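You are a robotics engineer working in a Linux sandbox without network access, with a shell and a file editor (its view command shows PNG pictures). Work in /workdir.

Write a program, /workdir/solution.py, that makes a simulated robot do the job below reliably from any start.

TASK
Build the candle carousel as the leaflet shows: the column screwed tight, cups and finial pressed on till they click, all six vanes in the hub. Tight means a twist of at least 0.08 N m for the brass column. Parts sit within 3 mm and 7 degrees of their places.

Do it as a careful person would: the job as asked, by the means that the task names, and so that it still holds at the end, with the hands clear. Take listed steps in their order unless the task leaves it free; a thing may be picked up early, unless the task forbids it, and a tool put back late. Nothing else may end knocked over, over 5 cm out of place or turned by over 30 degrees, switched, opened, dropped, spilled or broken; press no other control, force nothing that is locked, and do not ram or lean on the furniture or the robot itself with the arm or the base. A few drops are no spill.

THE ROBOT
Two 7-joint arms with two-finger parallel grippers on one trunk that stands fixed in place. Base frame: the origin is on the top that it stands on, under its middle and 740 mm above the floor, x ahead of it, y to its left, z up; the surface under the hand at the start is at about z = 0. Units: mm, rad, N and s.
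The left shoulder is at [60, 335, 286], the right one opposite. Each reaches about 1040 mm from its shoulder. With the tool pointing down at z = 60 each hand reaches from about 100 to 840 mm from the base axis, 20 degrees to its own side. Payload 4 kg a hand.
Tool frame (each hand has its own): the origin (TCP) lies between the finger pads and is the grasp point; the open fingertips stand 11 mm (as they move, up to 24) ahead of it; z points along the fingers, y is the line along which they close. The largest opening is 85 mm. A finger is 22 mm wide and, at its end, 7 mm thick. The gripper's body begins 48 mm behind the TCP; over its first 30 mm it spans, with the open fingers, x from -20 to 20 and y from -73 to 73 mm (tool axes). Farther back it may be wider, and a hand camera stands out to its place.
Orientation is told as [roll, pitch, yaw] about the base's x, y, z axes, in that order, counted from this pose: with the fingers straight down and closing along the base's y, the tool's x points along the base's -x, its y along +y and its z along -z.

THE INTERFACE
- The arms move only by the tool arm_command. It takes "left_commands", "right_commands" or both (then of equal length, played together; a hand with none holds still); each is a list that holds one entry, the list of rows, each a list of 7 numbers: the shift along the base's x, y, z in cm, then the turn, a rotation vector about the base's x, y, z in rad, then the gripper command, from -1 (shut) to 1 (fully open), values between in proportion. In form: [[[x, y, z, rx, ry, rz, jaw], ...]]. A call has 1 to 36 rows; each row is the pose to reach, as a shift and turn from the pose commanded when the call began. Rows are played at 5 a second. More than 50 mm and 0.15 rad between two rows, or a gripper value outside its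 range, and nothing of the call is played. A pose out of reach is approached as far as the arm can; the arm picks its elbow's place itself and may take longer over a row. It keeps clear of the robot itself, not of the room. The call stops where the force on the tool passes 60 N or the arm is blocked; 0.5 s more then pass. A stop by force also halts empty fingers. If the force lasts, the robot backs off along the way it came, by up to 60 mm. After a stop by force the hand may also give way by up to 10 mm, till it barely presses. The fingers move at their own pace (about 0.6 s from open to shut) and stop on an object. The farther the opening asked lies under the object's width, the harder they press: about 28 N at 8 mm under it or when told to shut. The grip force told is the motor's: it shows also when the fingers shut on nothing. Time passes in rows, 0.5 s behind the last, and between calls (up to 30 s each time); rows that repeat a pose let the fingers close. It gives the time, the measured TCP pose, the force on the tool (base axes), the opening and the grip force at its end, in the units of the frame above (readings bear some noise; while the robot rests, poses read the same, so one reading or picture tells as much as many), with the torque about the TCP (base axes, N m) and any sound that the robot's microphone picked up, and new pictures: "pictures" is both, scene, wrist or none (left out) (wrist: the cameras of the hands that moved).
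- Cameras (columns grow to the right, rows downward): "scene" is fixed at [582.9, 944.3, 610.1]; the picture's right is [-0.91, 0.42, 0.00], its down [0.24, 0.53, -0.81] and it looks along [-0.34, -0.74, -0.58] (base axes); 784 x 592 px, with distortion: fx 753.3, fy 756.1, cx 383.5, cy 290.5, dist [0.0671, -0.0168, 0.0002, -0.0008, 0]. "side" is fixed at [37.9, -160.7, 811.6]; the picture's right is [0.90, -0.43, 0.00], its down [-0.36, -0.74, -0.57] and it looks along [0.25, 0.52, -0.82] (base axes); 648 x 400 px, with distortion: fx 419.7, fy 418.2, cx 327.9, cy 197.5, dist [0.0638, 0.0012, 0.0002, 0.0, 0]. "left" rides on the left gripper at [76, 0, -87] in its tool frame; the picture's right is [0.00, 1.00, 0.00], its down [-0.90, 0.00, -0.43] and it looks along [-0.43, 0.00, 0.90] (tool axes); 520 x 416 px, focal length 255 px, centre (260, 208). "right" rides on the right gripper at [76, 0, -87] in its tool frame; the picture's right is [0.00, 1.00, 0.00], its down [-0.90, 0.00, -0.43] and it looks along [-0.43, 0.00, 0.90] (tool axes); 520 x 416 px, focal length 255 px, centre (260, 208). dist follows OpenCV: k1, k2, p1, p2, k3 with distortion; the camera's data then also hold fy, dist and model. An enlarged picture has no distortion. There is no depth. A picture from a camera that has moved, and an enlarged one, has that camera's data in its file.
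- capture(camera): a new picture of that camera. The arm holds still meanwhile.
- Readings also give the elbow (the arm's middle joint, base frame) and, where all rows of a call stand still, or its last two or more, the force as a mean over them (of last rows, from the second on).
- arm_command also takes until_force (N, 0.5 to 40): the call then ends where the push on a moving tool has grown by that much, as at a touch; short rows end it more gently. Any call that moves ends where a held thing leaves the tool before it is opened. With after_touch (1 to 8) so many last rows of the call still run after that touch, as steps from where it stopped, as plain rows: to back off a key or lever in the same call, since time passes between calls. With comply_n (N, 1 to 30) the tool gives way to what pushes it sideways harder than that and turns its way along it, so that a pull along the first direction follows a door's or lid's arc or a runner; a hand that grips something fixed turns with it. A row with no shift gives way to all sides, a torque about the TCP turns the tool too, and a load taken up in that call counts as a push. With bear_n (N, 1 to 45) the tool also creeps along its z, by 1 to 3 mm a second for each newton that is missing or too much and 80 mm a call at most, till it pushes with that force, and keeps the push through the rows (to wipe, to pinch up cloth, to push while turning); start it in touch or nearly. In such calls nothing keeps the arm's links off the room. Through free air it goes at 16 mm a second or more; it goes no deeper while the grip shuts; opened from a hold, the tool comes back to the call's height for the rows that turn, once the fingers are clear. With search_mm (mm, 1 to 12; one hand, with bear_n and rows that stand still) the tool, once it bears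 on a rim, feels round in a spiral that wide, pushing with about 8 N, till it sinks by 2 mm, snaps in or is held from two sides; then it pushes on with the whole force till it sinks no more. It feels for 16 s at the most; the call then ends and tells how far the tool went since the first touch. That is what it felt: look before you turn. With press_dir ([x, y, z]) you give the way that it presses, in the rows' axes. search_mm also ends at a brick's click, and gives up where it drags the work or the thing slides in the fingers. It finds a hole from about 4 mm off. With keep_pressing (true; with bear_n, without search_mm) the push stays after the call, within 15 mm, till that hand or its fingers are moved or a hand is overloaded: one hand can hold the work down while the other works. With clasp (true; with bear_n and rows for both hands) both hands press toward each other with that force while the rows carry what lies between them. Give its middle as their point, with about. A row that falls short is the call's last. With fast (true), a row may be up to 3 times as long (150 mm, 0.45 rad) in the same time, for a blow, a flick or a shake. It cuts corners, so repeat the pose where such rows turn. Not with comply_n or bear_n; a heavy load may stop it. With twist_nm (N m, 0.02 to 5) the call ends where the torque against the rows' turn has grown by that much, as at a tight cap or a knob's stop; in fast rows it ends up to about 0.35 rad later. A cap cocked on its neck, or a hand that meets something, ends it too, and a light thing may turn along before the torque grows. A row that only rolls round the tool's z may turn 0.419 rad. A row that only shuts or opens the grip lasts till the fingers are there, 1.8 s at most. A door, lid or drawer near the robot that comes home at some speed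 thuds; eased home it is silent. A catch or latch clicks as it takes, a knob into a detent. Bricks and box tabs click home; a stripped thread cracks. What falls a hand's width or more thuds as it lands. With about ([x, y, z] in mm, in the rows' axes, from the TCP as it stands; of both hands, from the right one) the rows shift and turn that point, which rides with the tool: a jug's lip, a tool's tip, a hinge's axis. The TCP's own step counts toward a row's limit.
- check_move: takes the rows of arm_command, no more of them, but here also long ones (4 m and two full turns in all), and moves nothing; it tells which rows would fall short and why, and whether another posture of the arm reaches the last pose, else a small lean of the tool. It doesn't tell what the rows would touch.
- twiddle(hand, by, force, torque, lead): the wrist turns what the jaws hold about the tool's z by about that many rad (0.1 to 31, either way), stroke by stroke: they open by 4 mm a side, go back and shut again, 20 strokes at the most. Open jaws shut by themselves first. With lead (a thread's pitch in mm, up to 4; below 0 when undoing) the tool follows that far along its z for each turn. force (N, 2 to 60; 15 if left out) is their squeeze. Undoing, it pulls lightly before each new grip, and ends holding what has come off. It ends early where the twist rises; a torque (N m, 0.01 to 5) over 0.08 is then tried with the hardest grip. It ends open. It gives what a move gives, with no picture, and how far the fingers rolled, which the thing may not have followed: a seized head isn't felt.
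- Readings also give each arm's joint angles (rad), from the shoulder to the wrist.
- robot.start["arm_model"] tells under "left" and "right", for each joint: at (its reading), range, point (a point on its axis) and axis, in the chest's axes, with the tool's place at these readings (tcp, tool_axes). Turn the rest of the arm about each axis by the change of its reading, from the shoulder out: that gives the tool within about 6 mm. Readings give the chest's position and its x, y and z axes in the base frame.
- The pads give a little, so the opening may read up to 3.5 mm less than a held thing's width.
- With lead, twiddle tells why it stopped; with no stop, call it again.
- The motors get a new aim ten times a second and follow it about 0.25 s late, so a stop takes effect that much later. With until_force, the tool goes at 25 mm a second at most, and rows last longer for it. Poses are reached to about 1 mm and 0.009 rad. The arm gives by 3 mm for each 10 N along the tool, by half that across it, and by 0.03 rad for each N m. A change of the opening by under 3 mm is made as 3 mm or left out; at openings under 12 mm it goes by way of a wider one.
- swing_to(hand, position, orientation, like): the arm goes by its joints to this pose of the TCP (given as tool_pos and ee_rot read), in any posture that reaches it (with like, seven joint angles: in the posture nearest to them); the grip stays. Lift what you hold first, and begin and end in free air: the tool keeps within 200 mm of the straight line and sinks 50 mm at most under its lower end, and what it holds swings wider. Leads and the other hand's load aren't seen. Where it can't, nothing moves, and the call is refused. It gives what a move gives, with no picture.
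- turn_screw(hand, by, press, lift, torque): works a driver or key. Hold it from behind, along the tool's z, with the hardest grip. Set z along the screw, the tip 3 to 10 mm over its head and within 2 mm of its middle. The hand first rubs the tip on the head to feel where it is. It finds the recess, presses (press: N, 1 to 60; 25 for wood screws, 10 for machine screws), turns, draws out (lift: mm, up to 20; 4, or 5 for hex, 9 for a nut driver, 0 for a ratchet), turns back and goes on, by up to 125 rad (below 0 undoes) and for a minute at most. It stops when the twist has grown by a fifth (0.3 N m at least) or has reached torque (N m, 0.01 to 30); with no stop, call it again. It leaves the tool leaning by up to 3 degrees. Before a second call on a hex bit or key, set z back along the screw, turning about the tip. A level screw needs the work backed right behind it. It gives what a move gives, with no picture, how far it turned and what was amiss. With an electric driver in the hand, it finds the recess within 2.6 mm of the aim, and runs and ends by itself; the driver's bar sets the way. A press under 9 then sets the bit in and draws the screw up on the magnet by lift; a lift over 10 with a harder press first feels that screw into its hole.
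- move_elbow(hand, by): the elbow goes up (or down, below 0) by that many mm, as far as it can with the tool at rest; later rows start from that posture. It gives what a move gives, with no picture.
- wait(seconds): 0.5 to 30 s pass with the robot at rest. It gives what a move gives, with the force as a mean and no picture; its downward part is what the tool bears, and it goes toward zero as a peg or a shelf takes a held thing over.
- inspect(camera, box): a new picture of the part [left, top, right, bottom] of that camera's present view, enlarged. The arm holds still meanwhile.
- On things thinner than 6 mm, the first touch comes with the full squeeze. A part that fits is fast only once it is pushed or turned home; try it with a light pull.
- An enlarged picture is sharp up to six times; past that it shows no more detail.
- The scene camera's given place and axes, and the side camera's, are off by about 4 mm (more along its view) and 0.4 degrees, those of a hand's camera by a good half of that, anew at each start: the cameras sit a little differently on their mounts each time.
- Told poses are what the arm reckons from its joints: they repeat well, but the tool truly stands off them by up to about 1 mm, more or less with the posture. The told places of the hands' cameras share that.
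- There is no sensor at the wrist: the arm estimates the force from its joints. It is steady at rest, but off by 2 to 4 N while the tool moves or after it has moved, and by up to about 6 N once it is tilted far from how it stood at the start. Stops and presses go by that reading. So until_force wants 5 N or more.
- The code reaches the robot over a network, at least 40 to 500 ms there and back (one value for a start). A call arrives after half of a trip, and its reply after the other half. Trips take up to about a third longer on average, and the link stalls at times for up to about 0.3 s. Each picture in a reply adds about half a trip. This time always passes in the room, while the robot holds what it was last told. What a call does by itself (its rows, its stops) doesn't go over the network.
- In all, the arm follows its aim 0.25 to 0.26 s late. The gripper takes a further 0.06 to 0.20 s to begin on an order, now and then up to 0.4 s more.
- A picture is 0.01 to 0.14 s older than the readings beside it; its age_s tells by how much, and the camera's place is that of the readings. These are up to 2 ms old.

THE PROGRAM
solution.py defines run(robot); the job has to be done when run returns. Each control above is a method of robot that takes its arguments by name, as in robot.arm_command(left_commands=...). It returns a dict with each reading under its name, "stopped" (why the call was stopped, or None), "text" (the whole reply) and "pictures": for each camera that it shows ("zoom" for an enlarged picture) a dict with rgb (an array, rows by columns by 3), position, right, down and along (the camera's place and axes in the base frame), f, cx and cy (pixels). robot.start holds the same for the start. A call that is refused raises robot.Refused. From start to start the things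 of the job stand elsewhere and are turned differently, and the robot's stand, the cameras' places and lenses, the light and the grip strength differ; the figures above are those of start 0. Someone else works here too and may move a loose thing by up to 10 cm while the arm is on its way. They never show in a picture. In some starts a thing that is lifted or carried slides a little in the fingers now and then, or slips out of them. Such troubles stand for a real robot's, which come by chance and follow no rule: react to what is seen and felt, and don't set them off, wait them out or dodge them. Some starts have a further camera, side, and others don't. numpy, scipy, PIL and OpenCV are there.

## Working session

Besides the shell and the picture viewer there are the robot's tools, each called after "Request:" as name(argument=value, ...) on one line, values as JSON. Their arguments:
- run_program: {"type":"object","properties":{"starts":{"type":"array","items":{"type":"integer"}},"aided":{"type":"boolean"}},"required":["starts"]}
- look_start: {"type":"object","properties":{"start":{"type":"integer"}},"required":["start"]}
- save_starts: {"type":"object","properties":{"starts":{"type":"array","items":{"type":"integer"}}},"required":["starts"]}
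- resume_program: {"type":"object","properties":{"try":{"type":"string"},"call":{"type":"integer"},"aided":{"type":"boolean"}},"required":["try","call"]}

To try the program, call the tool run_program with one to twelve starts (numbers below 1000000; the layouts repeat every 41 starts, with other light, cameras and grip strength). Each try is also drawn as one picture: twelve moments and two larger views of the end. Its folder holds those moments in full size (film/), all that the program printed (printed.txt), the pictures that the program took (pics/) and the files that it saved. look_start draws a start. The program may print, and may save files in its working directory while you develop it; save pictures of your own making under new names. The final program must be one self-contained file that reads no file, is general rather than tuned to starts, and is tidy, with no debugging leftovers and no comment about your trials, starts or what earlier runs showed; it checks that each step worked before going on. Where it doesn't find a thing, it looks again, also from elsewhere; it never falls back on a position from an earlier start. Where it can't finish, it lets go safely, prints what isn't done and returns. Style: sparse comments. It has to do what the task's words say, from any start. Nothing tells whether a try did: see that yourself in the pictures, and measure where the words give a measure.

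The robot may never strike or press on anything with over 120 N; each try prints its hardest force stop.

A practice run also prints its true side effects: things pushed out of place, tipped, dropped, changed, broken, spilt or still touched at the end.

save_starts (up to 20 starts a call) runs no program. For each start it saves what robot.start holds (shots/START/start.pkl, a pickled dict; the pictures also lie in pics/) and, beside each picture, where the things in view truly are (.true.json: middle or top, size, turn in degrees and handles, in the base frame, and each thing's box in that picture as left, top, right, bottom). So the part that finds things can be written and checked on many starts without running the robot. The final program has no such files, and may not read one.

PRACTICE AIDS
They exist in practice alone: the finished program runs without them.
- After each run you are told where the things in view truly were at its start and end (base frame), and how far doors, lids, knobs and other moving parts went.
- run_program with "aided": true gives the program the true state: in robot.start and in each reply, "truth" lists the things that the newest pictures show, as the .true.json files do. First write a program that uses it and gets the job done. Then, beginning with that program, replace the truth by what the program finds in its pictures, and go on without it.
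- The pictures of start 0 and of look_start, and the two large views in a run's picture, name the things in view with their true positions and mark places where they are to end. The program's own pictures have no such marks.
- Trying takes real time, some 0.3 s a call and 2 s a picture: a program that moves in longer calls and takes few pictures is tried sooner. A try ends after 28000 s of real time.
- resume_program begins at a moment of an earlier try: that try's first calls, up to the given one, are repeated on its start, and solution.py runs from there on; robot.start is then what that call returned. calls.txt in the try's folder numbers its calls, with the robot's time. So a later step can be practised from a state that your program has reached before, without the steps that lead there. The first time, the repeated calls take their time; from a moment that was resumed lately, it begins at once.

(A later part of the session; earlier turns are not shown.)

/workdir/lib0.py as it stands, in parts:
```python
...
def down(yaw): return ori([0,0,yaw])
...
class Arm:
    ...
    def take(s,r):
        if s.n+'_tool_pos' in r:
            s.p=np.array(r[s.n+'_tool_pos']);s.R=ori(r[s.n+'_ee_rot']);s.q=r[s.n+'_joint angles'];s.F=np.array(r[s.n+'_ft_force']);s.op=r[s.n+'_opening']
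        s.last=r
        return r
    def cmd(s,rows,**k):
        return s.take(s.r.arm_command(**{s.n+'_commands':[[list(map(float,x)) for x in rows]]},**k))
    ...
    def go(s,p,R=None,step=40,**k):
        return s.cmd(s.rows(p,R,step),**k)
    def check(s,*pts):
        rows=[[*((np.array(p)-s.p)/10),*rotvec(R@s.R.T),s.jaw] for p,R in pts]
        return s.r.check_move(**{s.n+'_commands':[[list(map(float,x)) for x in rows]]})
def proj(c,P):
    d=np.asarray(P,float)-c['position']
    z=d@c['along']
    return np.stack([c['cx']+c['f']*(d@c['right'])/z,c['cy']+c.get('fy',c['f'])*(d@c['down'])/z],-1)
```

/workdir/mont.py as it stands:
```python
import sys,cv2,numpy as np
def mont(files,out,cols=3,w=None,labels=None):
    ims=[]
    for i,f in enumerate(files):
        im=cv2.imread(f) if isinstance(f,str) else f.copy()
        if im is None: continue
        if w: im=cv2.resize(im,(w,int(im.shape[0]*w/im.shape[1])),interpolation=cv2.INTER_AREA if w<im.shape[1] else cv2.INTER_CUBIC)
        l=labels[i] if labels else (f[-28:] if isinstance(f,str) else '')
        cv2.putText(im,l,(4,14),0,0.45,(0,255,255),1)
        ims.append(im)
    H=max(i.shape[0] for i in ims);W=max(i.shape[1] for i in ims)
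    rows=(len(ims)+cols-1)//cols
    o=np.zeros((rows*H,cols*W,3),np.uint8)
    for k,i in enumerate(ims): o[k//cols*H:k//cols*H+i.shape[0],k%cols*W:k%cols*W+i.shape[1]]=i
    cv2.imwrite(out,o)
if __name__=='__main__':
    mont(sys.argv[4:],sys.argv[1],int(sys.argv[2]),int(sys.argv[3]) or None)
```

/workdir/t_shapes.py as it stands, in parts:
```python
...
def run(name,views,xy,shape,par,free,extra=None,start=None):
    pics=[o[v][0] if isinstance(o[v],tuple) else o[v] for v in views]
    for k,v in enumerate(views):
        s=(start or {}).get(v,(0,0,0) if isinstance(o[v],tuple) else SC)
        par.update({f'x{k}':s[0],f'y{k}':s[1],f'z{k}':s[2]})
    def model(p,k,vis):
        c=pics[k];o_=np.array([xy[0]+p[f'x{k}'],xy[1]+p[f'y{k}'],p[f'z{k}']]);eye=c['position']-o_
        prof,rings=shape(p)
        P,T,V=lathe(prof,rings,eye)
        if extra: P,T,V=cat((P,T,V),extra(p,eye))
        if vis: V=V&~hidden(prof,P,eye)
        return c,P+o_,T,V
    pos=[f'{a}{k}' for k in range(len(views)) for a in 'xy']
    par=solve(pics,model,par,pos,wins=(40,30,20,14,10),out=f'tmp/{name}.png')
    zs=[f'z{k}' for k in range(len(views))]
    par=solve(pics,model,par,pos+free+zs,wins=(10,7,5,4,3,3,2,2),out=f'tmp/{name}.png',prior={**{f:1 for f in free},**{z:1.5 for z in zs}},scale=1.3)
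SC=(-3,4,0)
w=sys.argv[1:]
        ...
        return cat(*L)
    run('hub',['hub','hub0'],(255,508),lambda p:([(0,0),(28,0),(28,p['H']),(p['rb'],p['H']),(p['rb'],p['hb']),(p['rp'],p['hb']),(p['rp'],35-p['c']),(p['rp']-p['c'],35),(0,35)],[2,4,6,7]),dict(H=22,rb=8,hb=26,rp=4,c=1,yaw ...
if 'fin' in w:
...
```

View /workdir/tmp/m1.png

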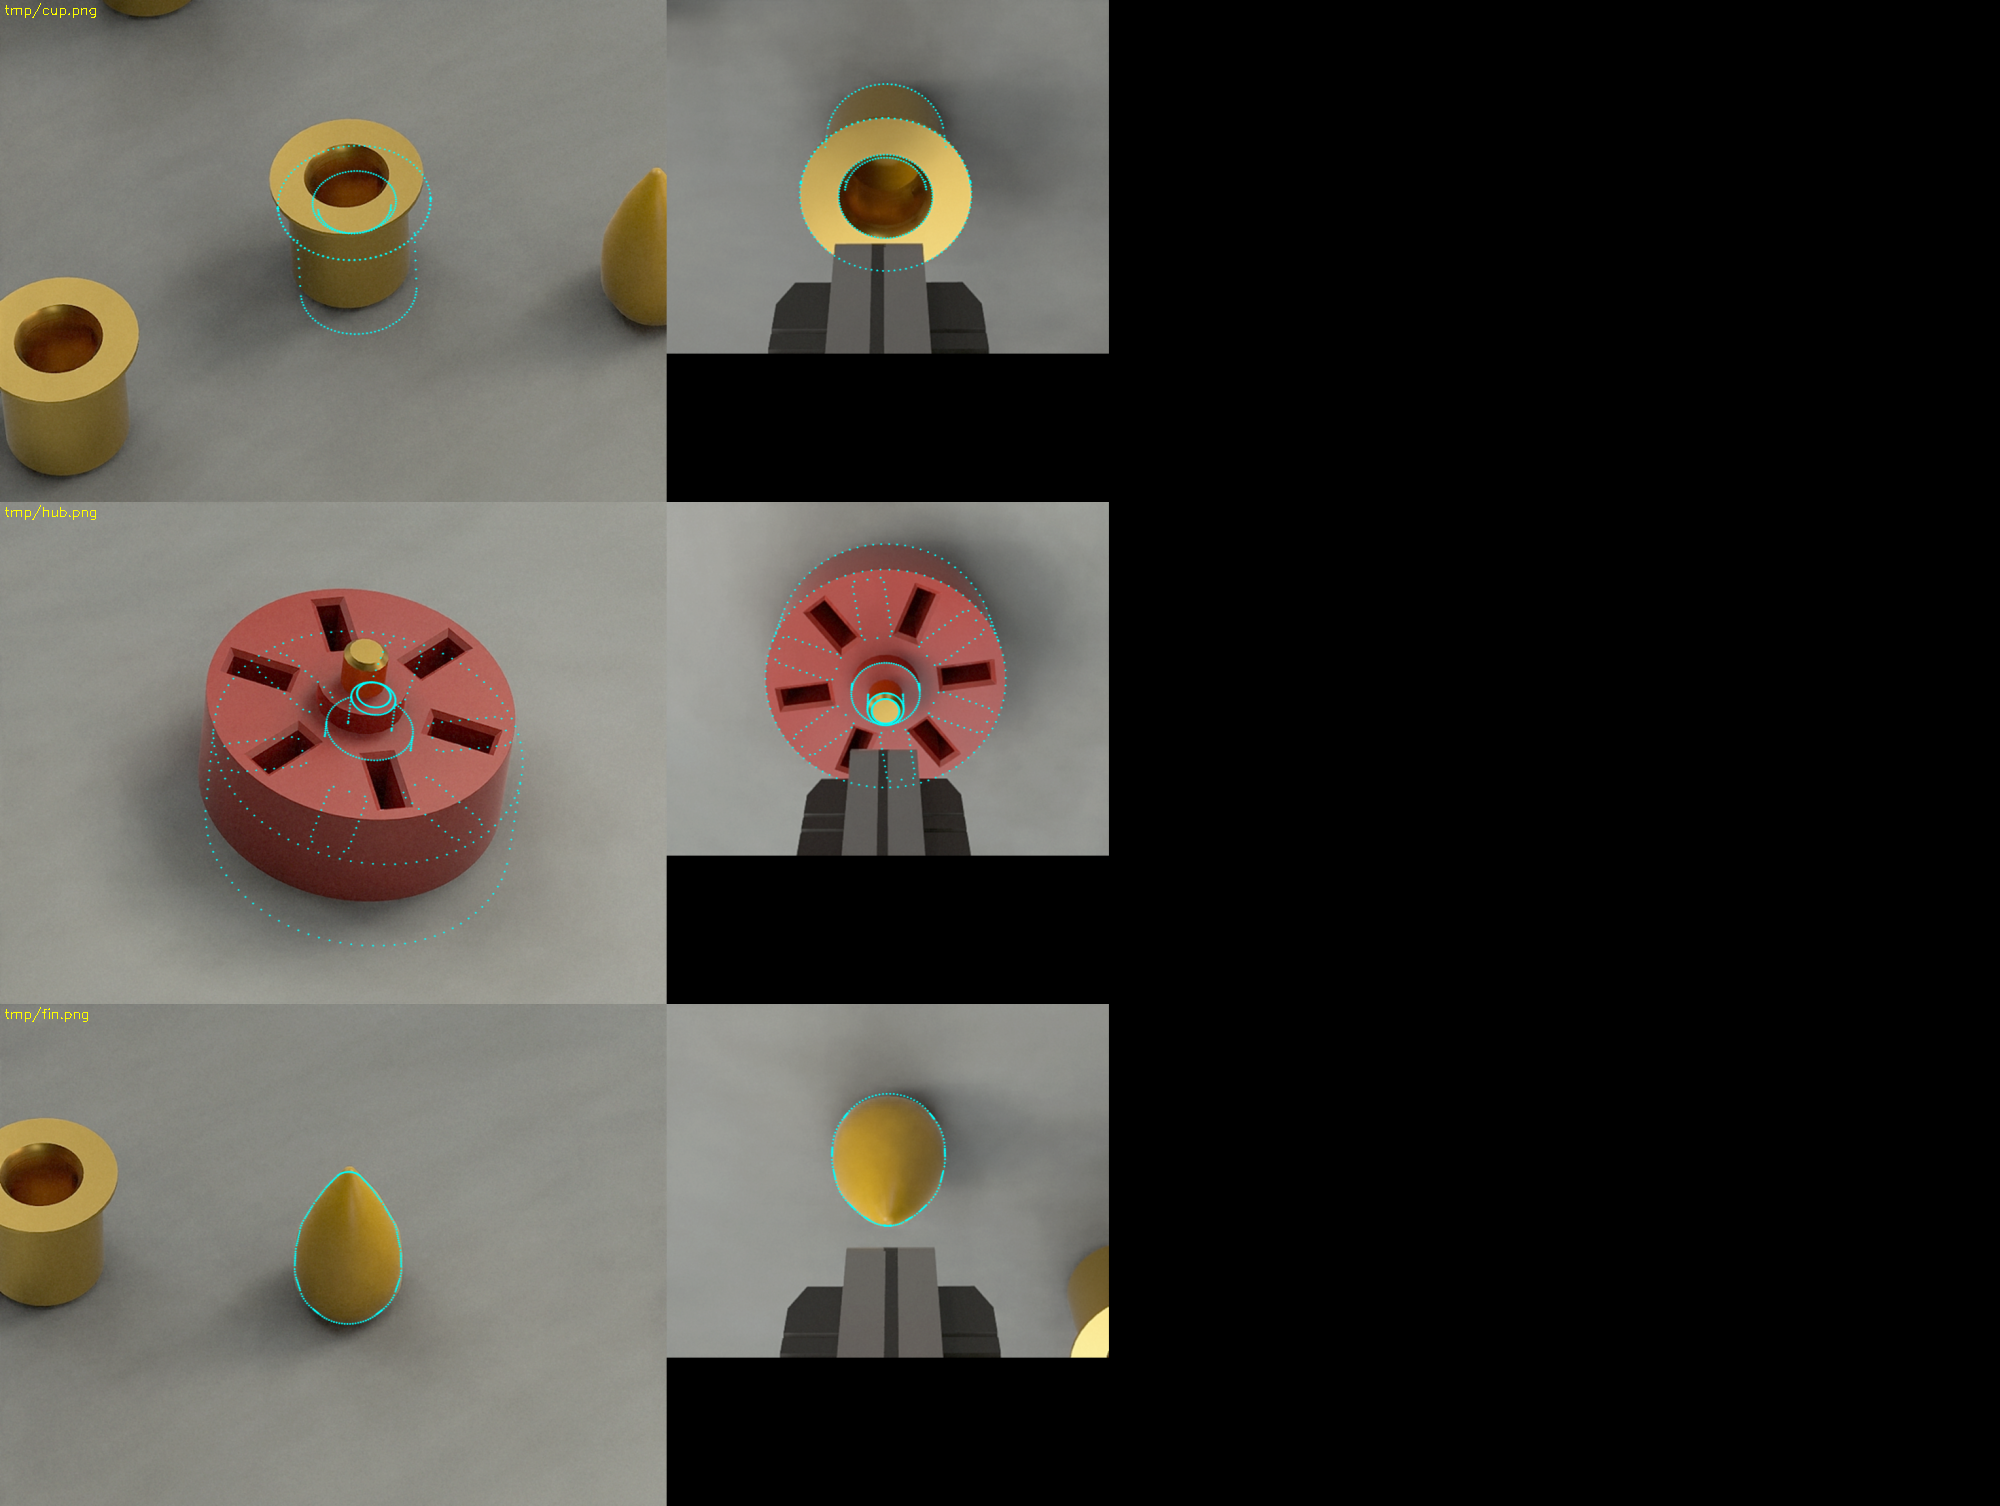

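View /workdir/tmp/m2.png

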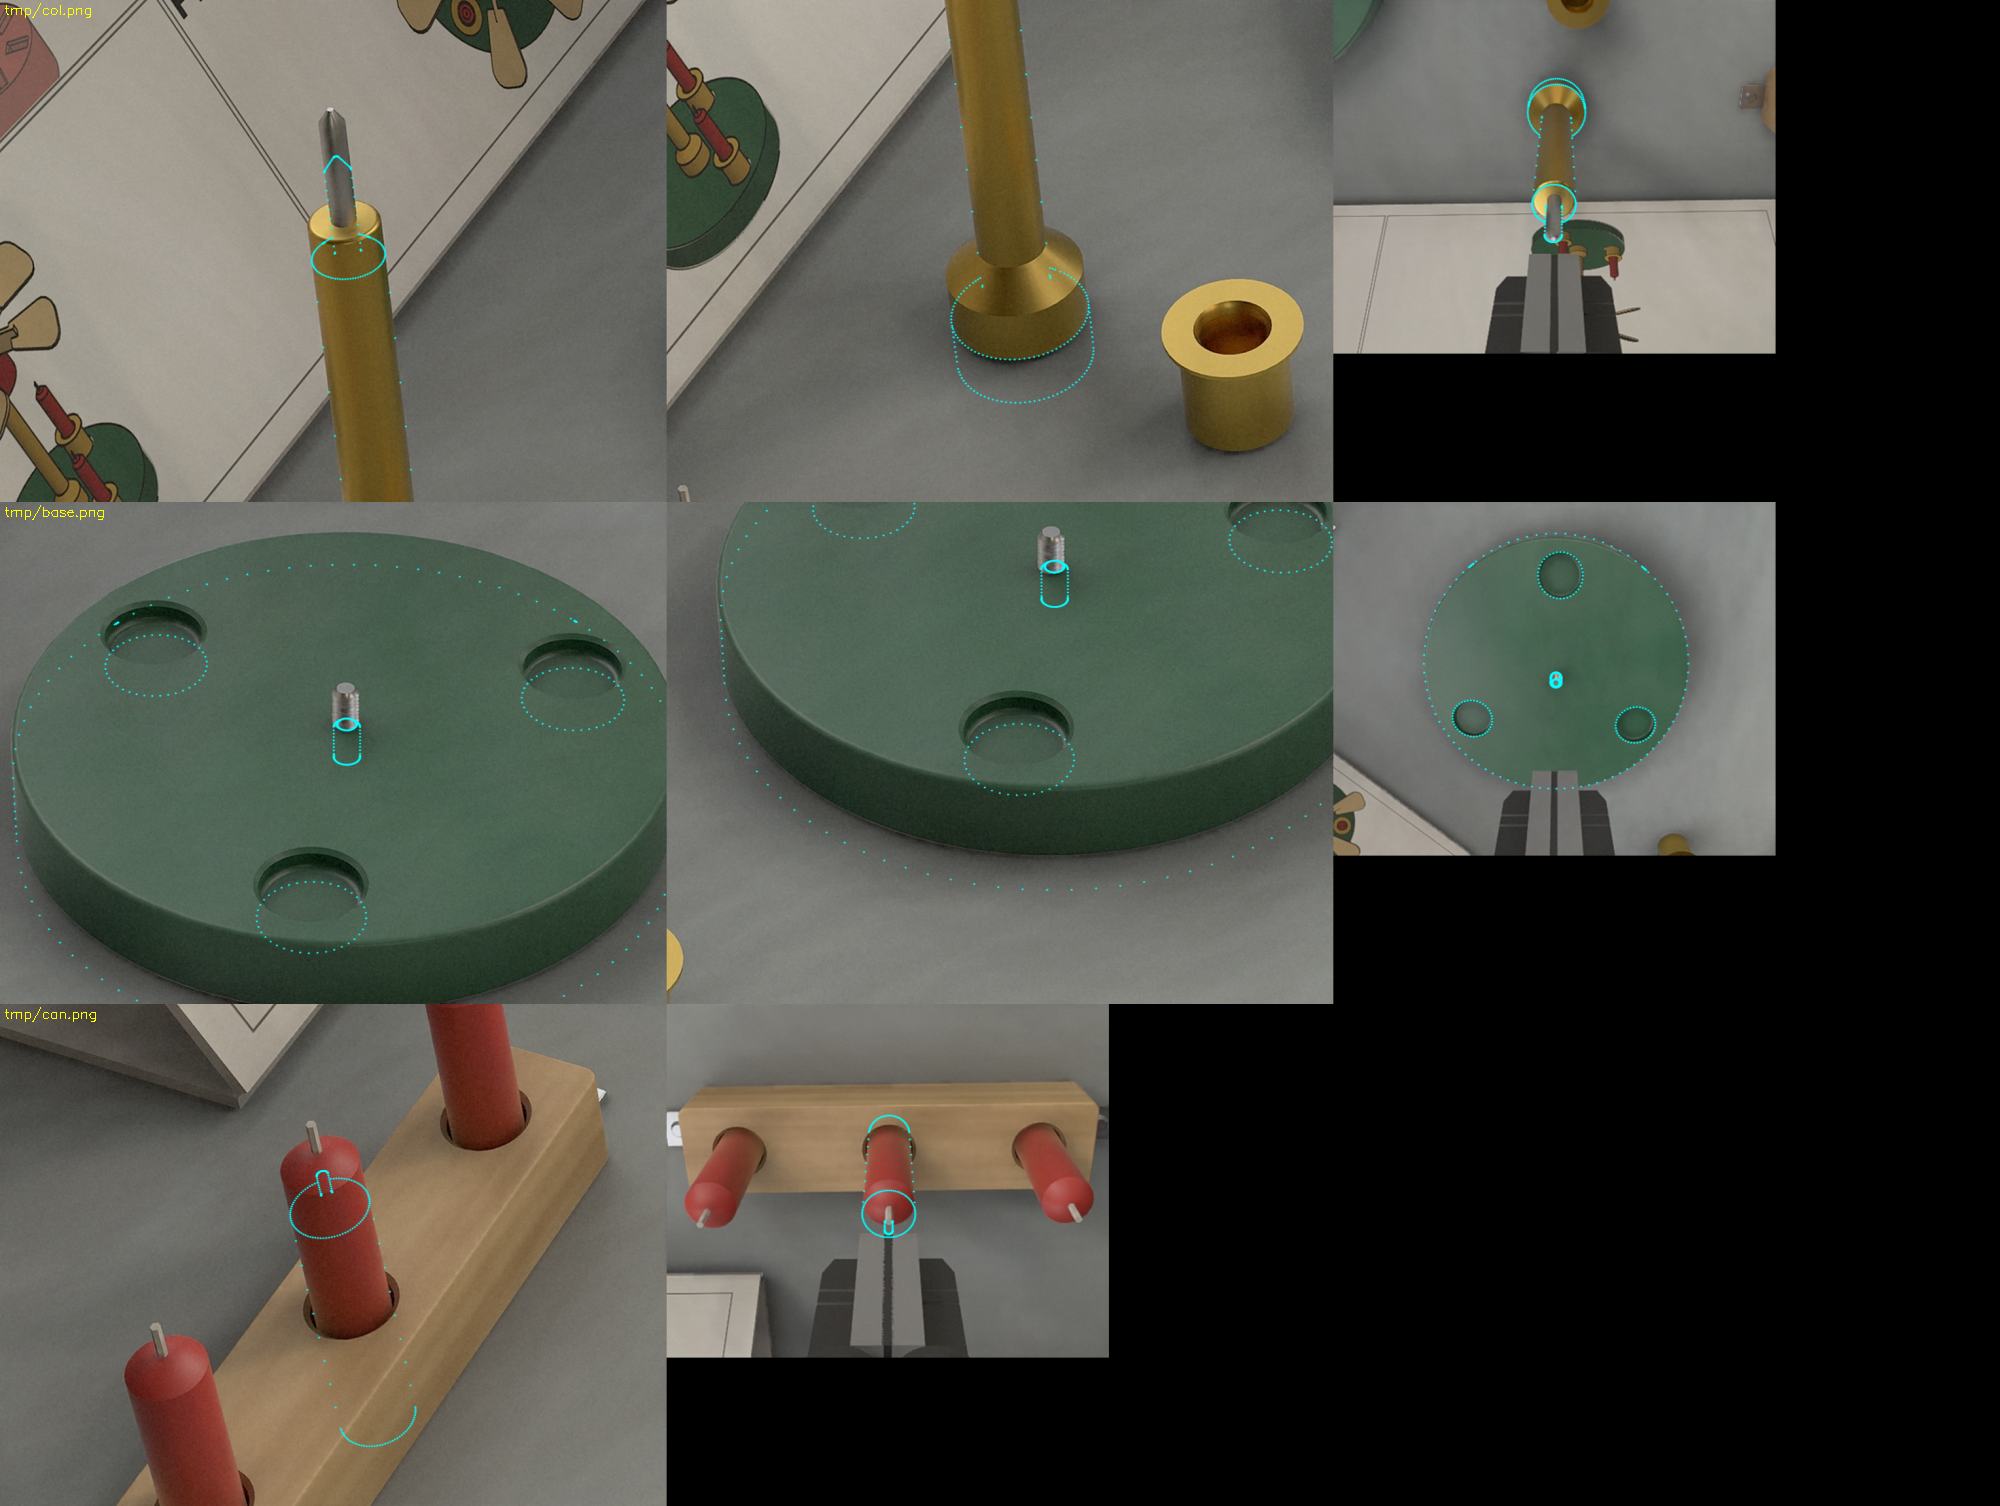

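```bash
cd /workdir; sed -i 's/SC=(-3,4,0)/SC=(-5,-5,0)/; s/yaw=-108+30/yaw=-108/; s/(0,0,0) if isinstance/(-.8,1,-3) if isinstance/; s/wins=(40,30,20,14,10)/wins=(20,14,10)/' t_shapes.py; sed -i "s/scale=1.3)/scale=.8)/" t_shapes.py; python3 t_shapes.py cup hub fin col base can | awk 'NR%2==0'; python3 - <<'E'
import cv2,numpy as np
from mont import mont
a=[cv2.imread(f'tmp/{n}.png') for n in 'cup hub fin col base can'.split()]
w=a[0].shape[1]//3
mont([a[0][:,:w],a[1][:,:w],a[2][:,:w],a[3][:,:w],a[3][:,w:2*w],a[4][:,:w],a[5][:,:w],a[1][:,w:2*w],a[5][:,w:2*w]],'tmp/m1.png',3,w=560)
E
```

```text
median res 0.135 {'x0': -4.704, 'y0': -4.718, 'x1': -0.856, 'y1': 0.848, 'rb': 10.86, 'rm': 7.709, 't': 0.057, 'z0': 2.49, 'z1': -3.155}
median res 0.102 {'x0': -4.654, 'y0': -2.059, 'x1': -0.787, 'y1': 1.567, 'H': 22.08, 'rb': 7.95, 'hb': 26.878, 'rp': 3.988, 'c': 0.989, 'yaw': -108.099, 's0': 12.347, 's1': 25.775, 'sw': 3.26, 'z0': 4.462, 'z1': -3.837}
median res 0.192 {'x0': -4.87, 'y0': -4.543, 'x1': -0.396, 'y1': 1.932, 'r0': 7.084, 'r3': 9.086, 'r7': 10.102, 'r11': 9.763, 'r16': 9.38, 'r21': 7.338, 'r26': 5.003, 'r30': 2.924, 'r32': 0.6, 'z0': 0.224, 'z1': -3.717}
median res 0.178 {'x0': -3.701, 'y0': -4.299, 'x1': -4.462, 'y1': -8.269, 'x2': -0.665, 'y2': 0.01, 'h1': 12.144, 'h2': 20.668, 'rs': 6.97, 'h3': 119.343, 'rp': 2.54, 'h4': 138.873, 'z0': 0.055, 'z1': 1.011, 'z2': -5.15}
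median res 0.171 {'x0': -5.792, 'y0': -8.396, 'x1': -5.869, 'y1': -8.643, 'x2': 0.082, 'y2': -0.245, 'H': 20.347, 'r': 2.812, 'S': 30.281, 'yaw': -182.375, 'rs': 56.811, 'rm': 12.376, 'z0': 0.855, 'z1': 0.682, 'z2': -4.373}
median res 0.166 {'x0': -3.014, 'y0': -4.605, 'x1': -0.935, 'y1': 0.283, 'h1': 58.397, 'h2': 62.326, 'rw': 0.885, 'z0': 0.79, 'z1': -4.235}
```

View /workdir/tmp/m1.png

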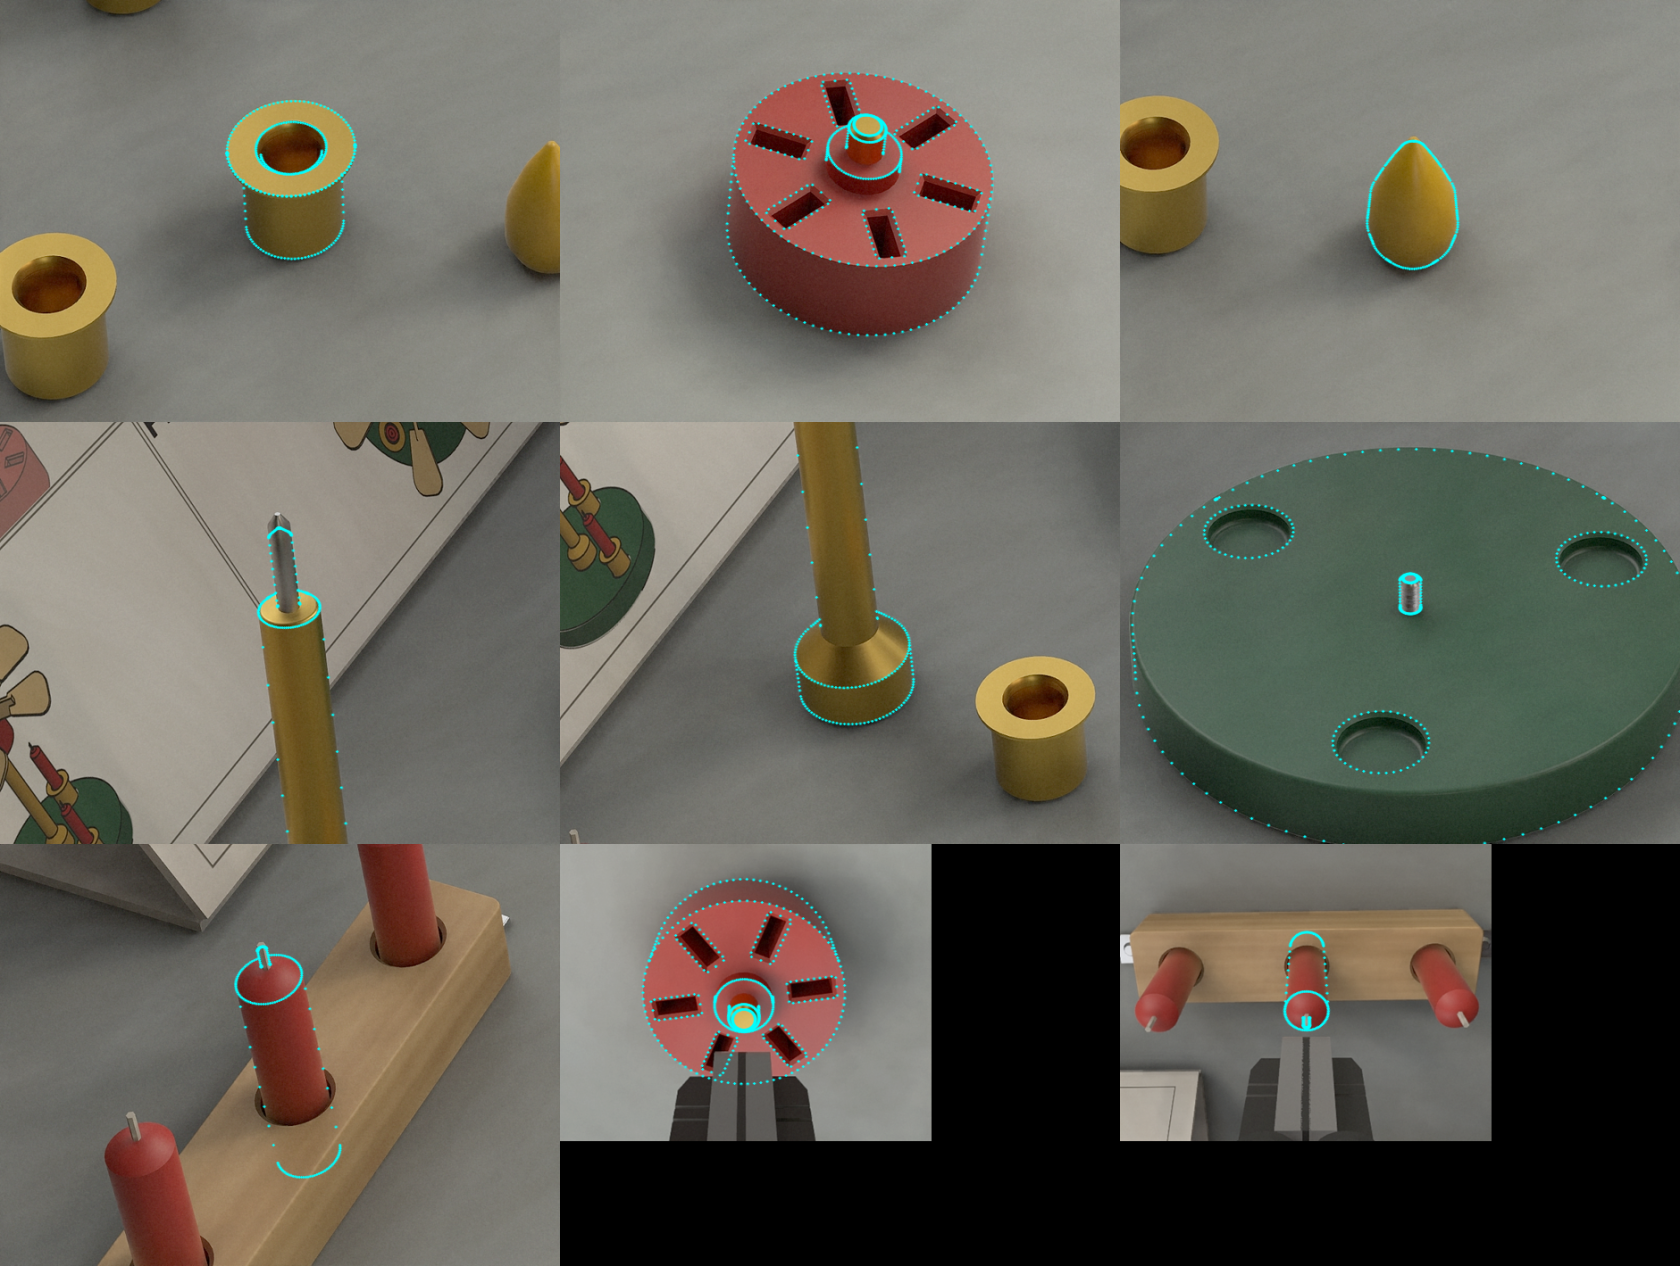

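```bash
cd /workdir; cat >> lib0.py <<'E'
def zoom(robot,cam,c,P,half):
    uv=proj(c,P); a=half*1.25 if cam in('left','right') else half*1.32
    return robot.inspect(camera=cam,box=[int(uv[0]-a),int(uv[1]-half),int(uv[0]+a),int(uv[1]+half)])
def brief(A,tag=''):
    r=A.last;n=A.n
    extra={k:v for k,v in r.items() if k not in('text','pictures','truth','stopped') and not k.startswith(('left_','right_','chest','clock')) and 'joints allow' not in k}
    print(tag,'t',r['clock'],'p',A.p,'rot',r[n+'_ee_rot'],'F',A.F,'T',r[n+'_wrist_torque'],'op',A.op,r[n+'_grip_force'],r['stopped'],extra)
def settle(A,p,R,n=3):
    for i in range(n):
        rows=A.rows(p,R);A.cmd(rows+[rows[-1]])
        if np.abs(A.p-p).max()<.35: break
def grip(A,op):
    A.jaw=op/42.5-1;return A.cmd([[0,0,0,0,0,0,A.jaw]]*2)
def tr(r,name): return [(t['centre'],t['yaw'],t['tilt']) for t in r['truth'] if name in t['name']]
def hz(A,z=30,half=70):
    return A.r.inspect(camera=A.n,box=[260-int(half*1.25),238-half,260+int(half*1.25),238+half])
E
cat lib0.py > solution.py; cat >> solution.py <<'E'
def run(robot):
    L=Arm(robot,'left');Rr=Arm(robot,'right')
    sc=robot.start['pictures']['scene']
    Rr.go((250,-100,330),down(0))
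    R=down(-.8)
    L.jaw=0
    L.go((440,301,220),R);settle(L,(440,301,104),R);brief(L)
    grip(L,0);brief(L,'grip')
    L.go((440,301,160),R);brief(L,'lift')
    L.go((274,264,160),down(-2.4));settle(L,(274,264,142),down(-2.4));brief(L,'hover')
    hz(L,half=100)
    settle(L,(274,264,136),down(-2.4));brief(L,'hover')
    r=L.cmd([[0,0,-.1*k,0,0,0,-1] for k in range(1,15)],until_force=6);brief(L,'down')
    print(tr(zoom(robot,'scene',sc,(274,264,30),50),'col'))
    for k in range(3):
        r=L.take(robot.twiddle(hand='left',by=20,lead=1.0,torque=0.12));brief(L,'twiddle');print(r['text'][-400:])
        z=zoom(robot,'scene',sc,(274,264,30),50);print(tr(z,'col'),tr(z,'base'))
E
```

```text
(no output)
```

Request:
run_program(starts=[0], aided=true)

```text
start 0: the program ran to its end; ended at 221 s after 23 calls; force stops 0; side effects: none; picture: runs/008_start0/film.png
truly, at the start (base frame, mm): carousel base middle [274.0, 264.0, 15.0], turned -153.0 degrees; chime candle middle [587.0, 453.0, 36.0], turned -135.0 degrees; chime candle middle [555.0, 421.0, 36.0], turned -135.0 degrees; chime candle middle [523.0, 389.0, 36.0], turned -135.0 degrees; fan hub middle [255.0, 508.0, 18.0], turned -108.0 degrees; fan vane middle [90.0, 215.0, 24.0], turned -45.0 degrees; fan vane middle [51.0, 176.0, 24.0], turned -45.0 degrees; fan vane middle [12.0, 137.0, 24.0], turned -45.0 degrees; fan vane middle [206.0, 98.0, 24.0], turned -45.0 degrees; fan vane middle [167.0, 59.0, 24.0], turned -45.0 degrees; fan vane middle [128.0, 20.0, 24.0], turned -45.0 degrees; brass column middle [440.0, 301.0, 71.0], turned -125.0 degrees; brass cup middle [401.0, 434.0, 12.0], turned -112.0 degrees; brass cup middle [409.0, 347.0, 12.0], turned -136.0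 degrees; brass cup middle [461.0, 448.0, 12.0], turned -152.0 degrees; flame finial middle [352.0, 463.0, 16.0], turned -121.0 degrees
truly, at the end (base frame, mm): carousel base middle [280.0, 265.0, 15.0], turned -78.0 degrees; chime candle middle [587.0, 453.0, 36.0], turned -135.0 degrees; chime candle middle [555.0, 421.0, 36.0], turned -135.0 degrees; chime candle middle [523.0, 389.0, 36.0], turned -135.0 degrees; fan hub middle [255.0, 508.0, 18.0], turned -108.0 degrees; fan vane middle [90.0, 215.0, 24.0], turned -45.0 degrees; fan vane middle [51.0, 176.0, 24.0], turned -45.0 degrees; fan vane middle [12.0, 137.0, 24.0], turned -45.0 degrees; fan vane middle [206.0, 98.0, 24.0], turned -45.0 degrees; fan vane middle [167.0, 59.0, 24.0], turned -45.0 degrees; fan vane middle [128.0, 20.0, 24.0], turned -45.0 degrees; brass column middle [280.0, 265.0, 91.0], turned -142.0 degrees; brass cup middle [401.0, 434.0, 12.0], turned -112.0 degrees; brass cup middle [409.0, 347.0, 12.0], turned -136.0 degrees; brass cup middle [461.0, 448.0, 12.0], turned -152.0 degrees; flame finial middle [352.0, 463.0, 16.0], turned -121.0 degrees
74.1 264.6 136.3] rot [0.002, 0.002, -2.402] F [-2.3 -1.7 -2.9] T [0.12, -0.31, 0.01] op 13.6 27.5 None {}
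down t 26.9 p [273.5 264.7 127.6] rot [-0.003, -0.002, -2.402] F [-1.6 -0.7 -0.1] T [-0.16, -0.07, 0.05] op 13.6 27.6 stopped in row 11 (left hand): the force on the tool changed by as much as was asked; the commanded pose now lies on the row's line, as far along as the tool got {'stopped in row 11 (left hand)': "the force on the tool changed by as much as was asked; the commanded pose now lies on the row's line, as far along as the tool got"}
[([273.0, 265.0, 95.0], 144.0, 0)]
twiddle t 92.0 p [274.3 264.4 124.5] rot [0.002, -0.003, -1.532] F [-0.8 -0.2 -1.2] T [-0.09, -0.02, 0.15] op 21.6 0.1 None {'fingers rolled': 17.977, 'strokes': 6}
0.0]
right_ft_force: [-1.3, 1.6, -1.5]
right_mean force: [-1.36, 1.63, -1.53]
right_wrist_torque: [-0.28, -0.22, -0.03]
right_opening: 85.2
right_grip_force: 0.1
right_joint angles: [0.871, -0.019, -0.005, 1.806, 0.0, 1.354, 2.265]
right_elbow: [59.1, -340.0, 707.0]
chest position: [-0.1, -0.1, 285.6]
chest axes: [[1.0, 0.0, 0.0], [0.0, 1.0, 0.0], [0.0, 0.0, 1.0]]
fingers rolled: 17.977
strokes: 6
[([274.0, 265.0, 92.0], -163.0, 0)] [([274.0, 265.0, 15.0], 152.0, 0)]
twiddle t 160.4 p [276.7 265.3 122.8] rot [0.0, -0.007, -1.714] F [-2.  -0.2 -0.5] T [-0.22, -0.44, 0.1] op 22.0 0.1 None {'fingers rolled': 12.741, 'strokes': 6}
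0.0]
right_ft_force: [-1.4, 1.5, -1.4]
right_mean force: [-1.43, 1.45, -1.48]
right_wrist_torque: [-0.26, -0.25, -0.02]
right_opening: 85.2
right_grip_force: 0.0
right_joint angles: [0.871, -0.019, -0.005, 1.806, 0.0, 1.354, 2.265]
right_elbow: [59.1, -340.0, 707.0]
chest position: [-0.1, -0.1, 285.6]
chest axes: [[1.0, 0.0, 0.0], [0.0, 1.0, 0.0], [0.0, 0.0, 1.0]]
fingers rolled: 12.741
strokes: 6
[([277.0, 267.0, 91.0], 173.0, 0)] [([277.0, 267.0, 15.0], -124.0, 0)]
twiddle t 220.8 p [280.4 266.2 122.6] rot [-0.002, -0.01, -1.721] F [-1.3 -2.7 -1.5] T [0.17, -0.17, -0.14] op 21.6 0.0 None {'fingers rolled': 12.566, 'strokes': 5}
, 0.0]
right_ft_force: [-1.5, 1.5, -1.5]
right_mean force: [-1.3, 1.46, -1.4]
right_wrist_torque: [-0.29, -0.26, -0.03]
right_opening: 85.2
right_grip_force: 0.1
right_joint angles: [0.869, -0.019, -0.007, 1.806, 0.0, 1.354, 2.265]
right_elbow: [59.1, -340.0, 707.0]
chest position: [-0.1, -0.1, 285.6]
chest axes: [[1.0, 0.0, 0.0], [0.0, 1.0, 0.0], [0.0, 0.0, 1.0]]
fingers rolled: 12.566
strokes: 5
[([280.0, 265.0, 91.0], -142.0, 0)] [([280.0, 265.0, 15.0], -78.0, 0)]
```

```bash
cd /workdir; cat runs/008_start0/calls.txt | tr '\n' ';'; cat >> lib0.py <<'E'
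def lean(yaw,a): return down(yaw)@Rot.from_rotvec([0,a,0]).as_matrix()
E
cat lib0.py > solution.py; cat >> solution.py <<'E'
def run(robot):
    t0=time.time()
    L=Arm(robot,'left');Rr=Arm(robot,'right');L.jaw=-1;Rr.jaw=-1
    sc=pickle.load(open('/workdir/shots/0/start.pkl','rb'))['pictures']['scene']
    a=np.radians(-122);u=np.array([np.cos(a),np.sin(a),0])
    tip=np.array([274,264,20])+62*u
    R=lean(a+np.pi-2*np.pi*0,-np.radians(32));print(R)
    R=lean(np.radians(58),-np.radians(32))
    Rr.go(tip+[0,0,200]+u*150,down(np.radians(30)));brief(Rr)
    p=tip+[0,0,12]-24*R[:,2]
    print(Rr.check((p-60*R[:,2],R),(p,R))['text'])
    Rr.go(p-60*R[:,2],R);Rr.go(p,R);brief(Rr,'near')
    Rr.cmd([[0,0,-.1*k,0,0,0,-1] for k in range(1,15)],until_force=6);brief(Rr,'touch')
    Rr.cmd([[0,0,0,0,0,0,-1]]*8,bear_n=15,keep_pressing=True,press_dir=[0,0,-1],pictures='scene');brief(Rr,'bear')
    print(time.time()-t0)
    for tq in (.12,.12,.2,.3,.45,.7):
        r=L.take(robot.twiddle(hand='left',by=31,lead=1.0,torque=tq));brief(L,f'twiddle {tq}');print(r['text'][:100],r['text'][-200:],r['right_ft_force'])
        z=zoom(robot,'scene',sc,(274,264,30),50);print(tr(z,'col'),tr(z,'base'),time.time()-t0)
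E
```

```text
1 2.6 s arm_command;2 5.4 s arm_command;3 7.8 s arm_command;4 8.9 s arm_command;5 10.1 s arm_command;6 11.7 s arm_command;7 13.1 s arm_command;8 16.3 s arm_command;9 17.4 s arm_command;10 18.6 s arm_command;11 19.8 s arm_command;12 20.1 s inspect;13 21.4 s arm_command;14 22.6 s arm_command;15 23.8 s arm_command;16 26.9 s arm_command;17 27.2 s inspect;18 92.0 s twiddle;19 92.3 s inspect;20 160.4 s twiddle;21 160.8 s inspect;22 220.8 s twiddle;23 221.2 s inspect;
```

```bash
cd /workdir; head -12 runs/008_start0/printed.txt | cut -c1-220; python3 mont.py tmp/m1.png 3 520 runs/008_start0/pics/00[1-3]*zoom.png
```

```text
 t 10.1 p [439.7 301.8 103.4] rot [0.0, -0.001, -0.801] F [-1.2 -1.6 -1.4] T [-0.01, -0.19, 0.04] op 42.4 0.1 None {}
grip t 11.7 p [440.5 301.5 103.4] rot [0.0, 0.0, -0.801] F [-2.5 -1.3  0.1] T [-0.04, -0.19, 0.05] op 13.6 27.7 None {}
lift t 13.1 p [439.8 301.4 160.6] rot [0.002, -0.001, -0.801] F [-1.3 -0.9 -2. ] T [-0.12, -0.21, 0.0] op 13.6 27.9 None {}
hover t 19.8 p [274.3 263.4 141.6] rot [0.002, 0.002, -2.402] F [-0.6 -0.4 -1.5] T [-0.1, 0.0, -0.03] op 13.6 28.3 None {}
hover t 23.8 p [274.1 264.6 136.3] rot [0.002, 0.002, -2.402] F [-2.3 -1.7 -2.9] T [0.12, -0.31, 0.01] op 13.6 27.5 None {}
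down t 26.9 p [273.5 264.7 127.6] rot [-0.003, -0.002, -2.402] F [-1.6 -0.7 -0.1] T [-0.16, -0.07, 0.05] op 13.6 27.6 stopped in row 11 (left hand): the force on the tool changed by as much as was asked; the commanded po
[([273.0, 265.0, 95.0], 144.0, 0)]
twiddle t 92.0 p [274.3 264.4 124.5] rot [0.002, -0.003, -1.532] F [-0.8 -0.2 -1.2] T [-0.09, -0.02, 0.15] op 21.6 0.1 None {'fingers rolled': 17.977, 'strokes': 6}
0.0]
right_ft_force: [-1.3, 1.6, -1.5]
right_mean force: [-1.36, 1.63, -1.53]
right_wrist_torque: [-0.28, -0.22, -0.03][ WARN:0@0.007] global loadsave.cpp:275 findDecoder imread_('runs/008_start0/pics/00[1-3]*zoom.png'): can't open/read file: check file path/integrity
Traceback (most recent call last):
  File "/workdir/mont.py", line 17, in <module>
    mont(sys.argv[4:],sys.argv[1],int(sys.argv[2]),int(sys.argv[3]) or None)
    ~~~~^^^^^^^^^^^^^^^^^^^^^^^^^^^^^^^^^^^^^^^^^^^^^^^^^^^^^^^^^^^^^^^^^^^^
  File "/workdir/mont.py", line 11, in mont
    H=max(i.shape[0] for i in ims);W=max(i.shape[1] for i in ims)
ValueError: max() iterable argument is empty
```

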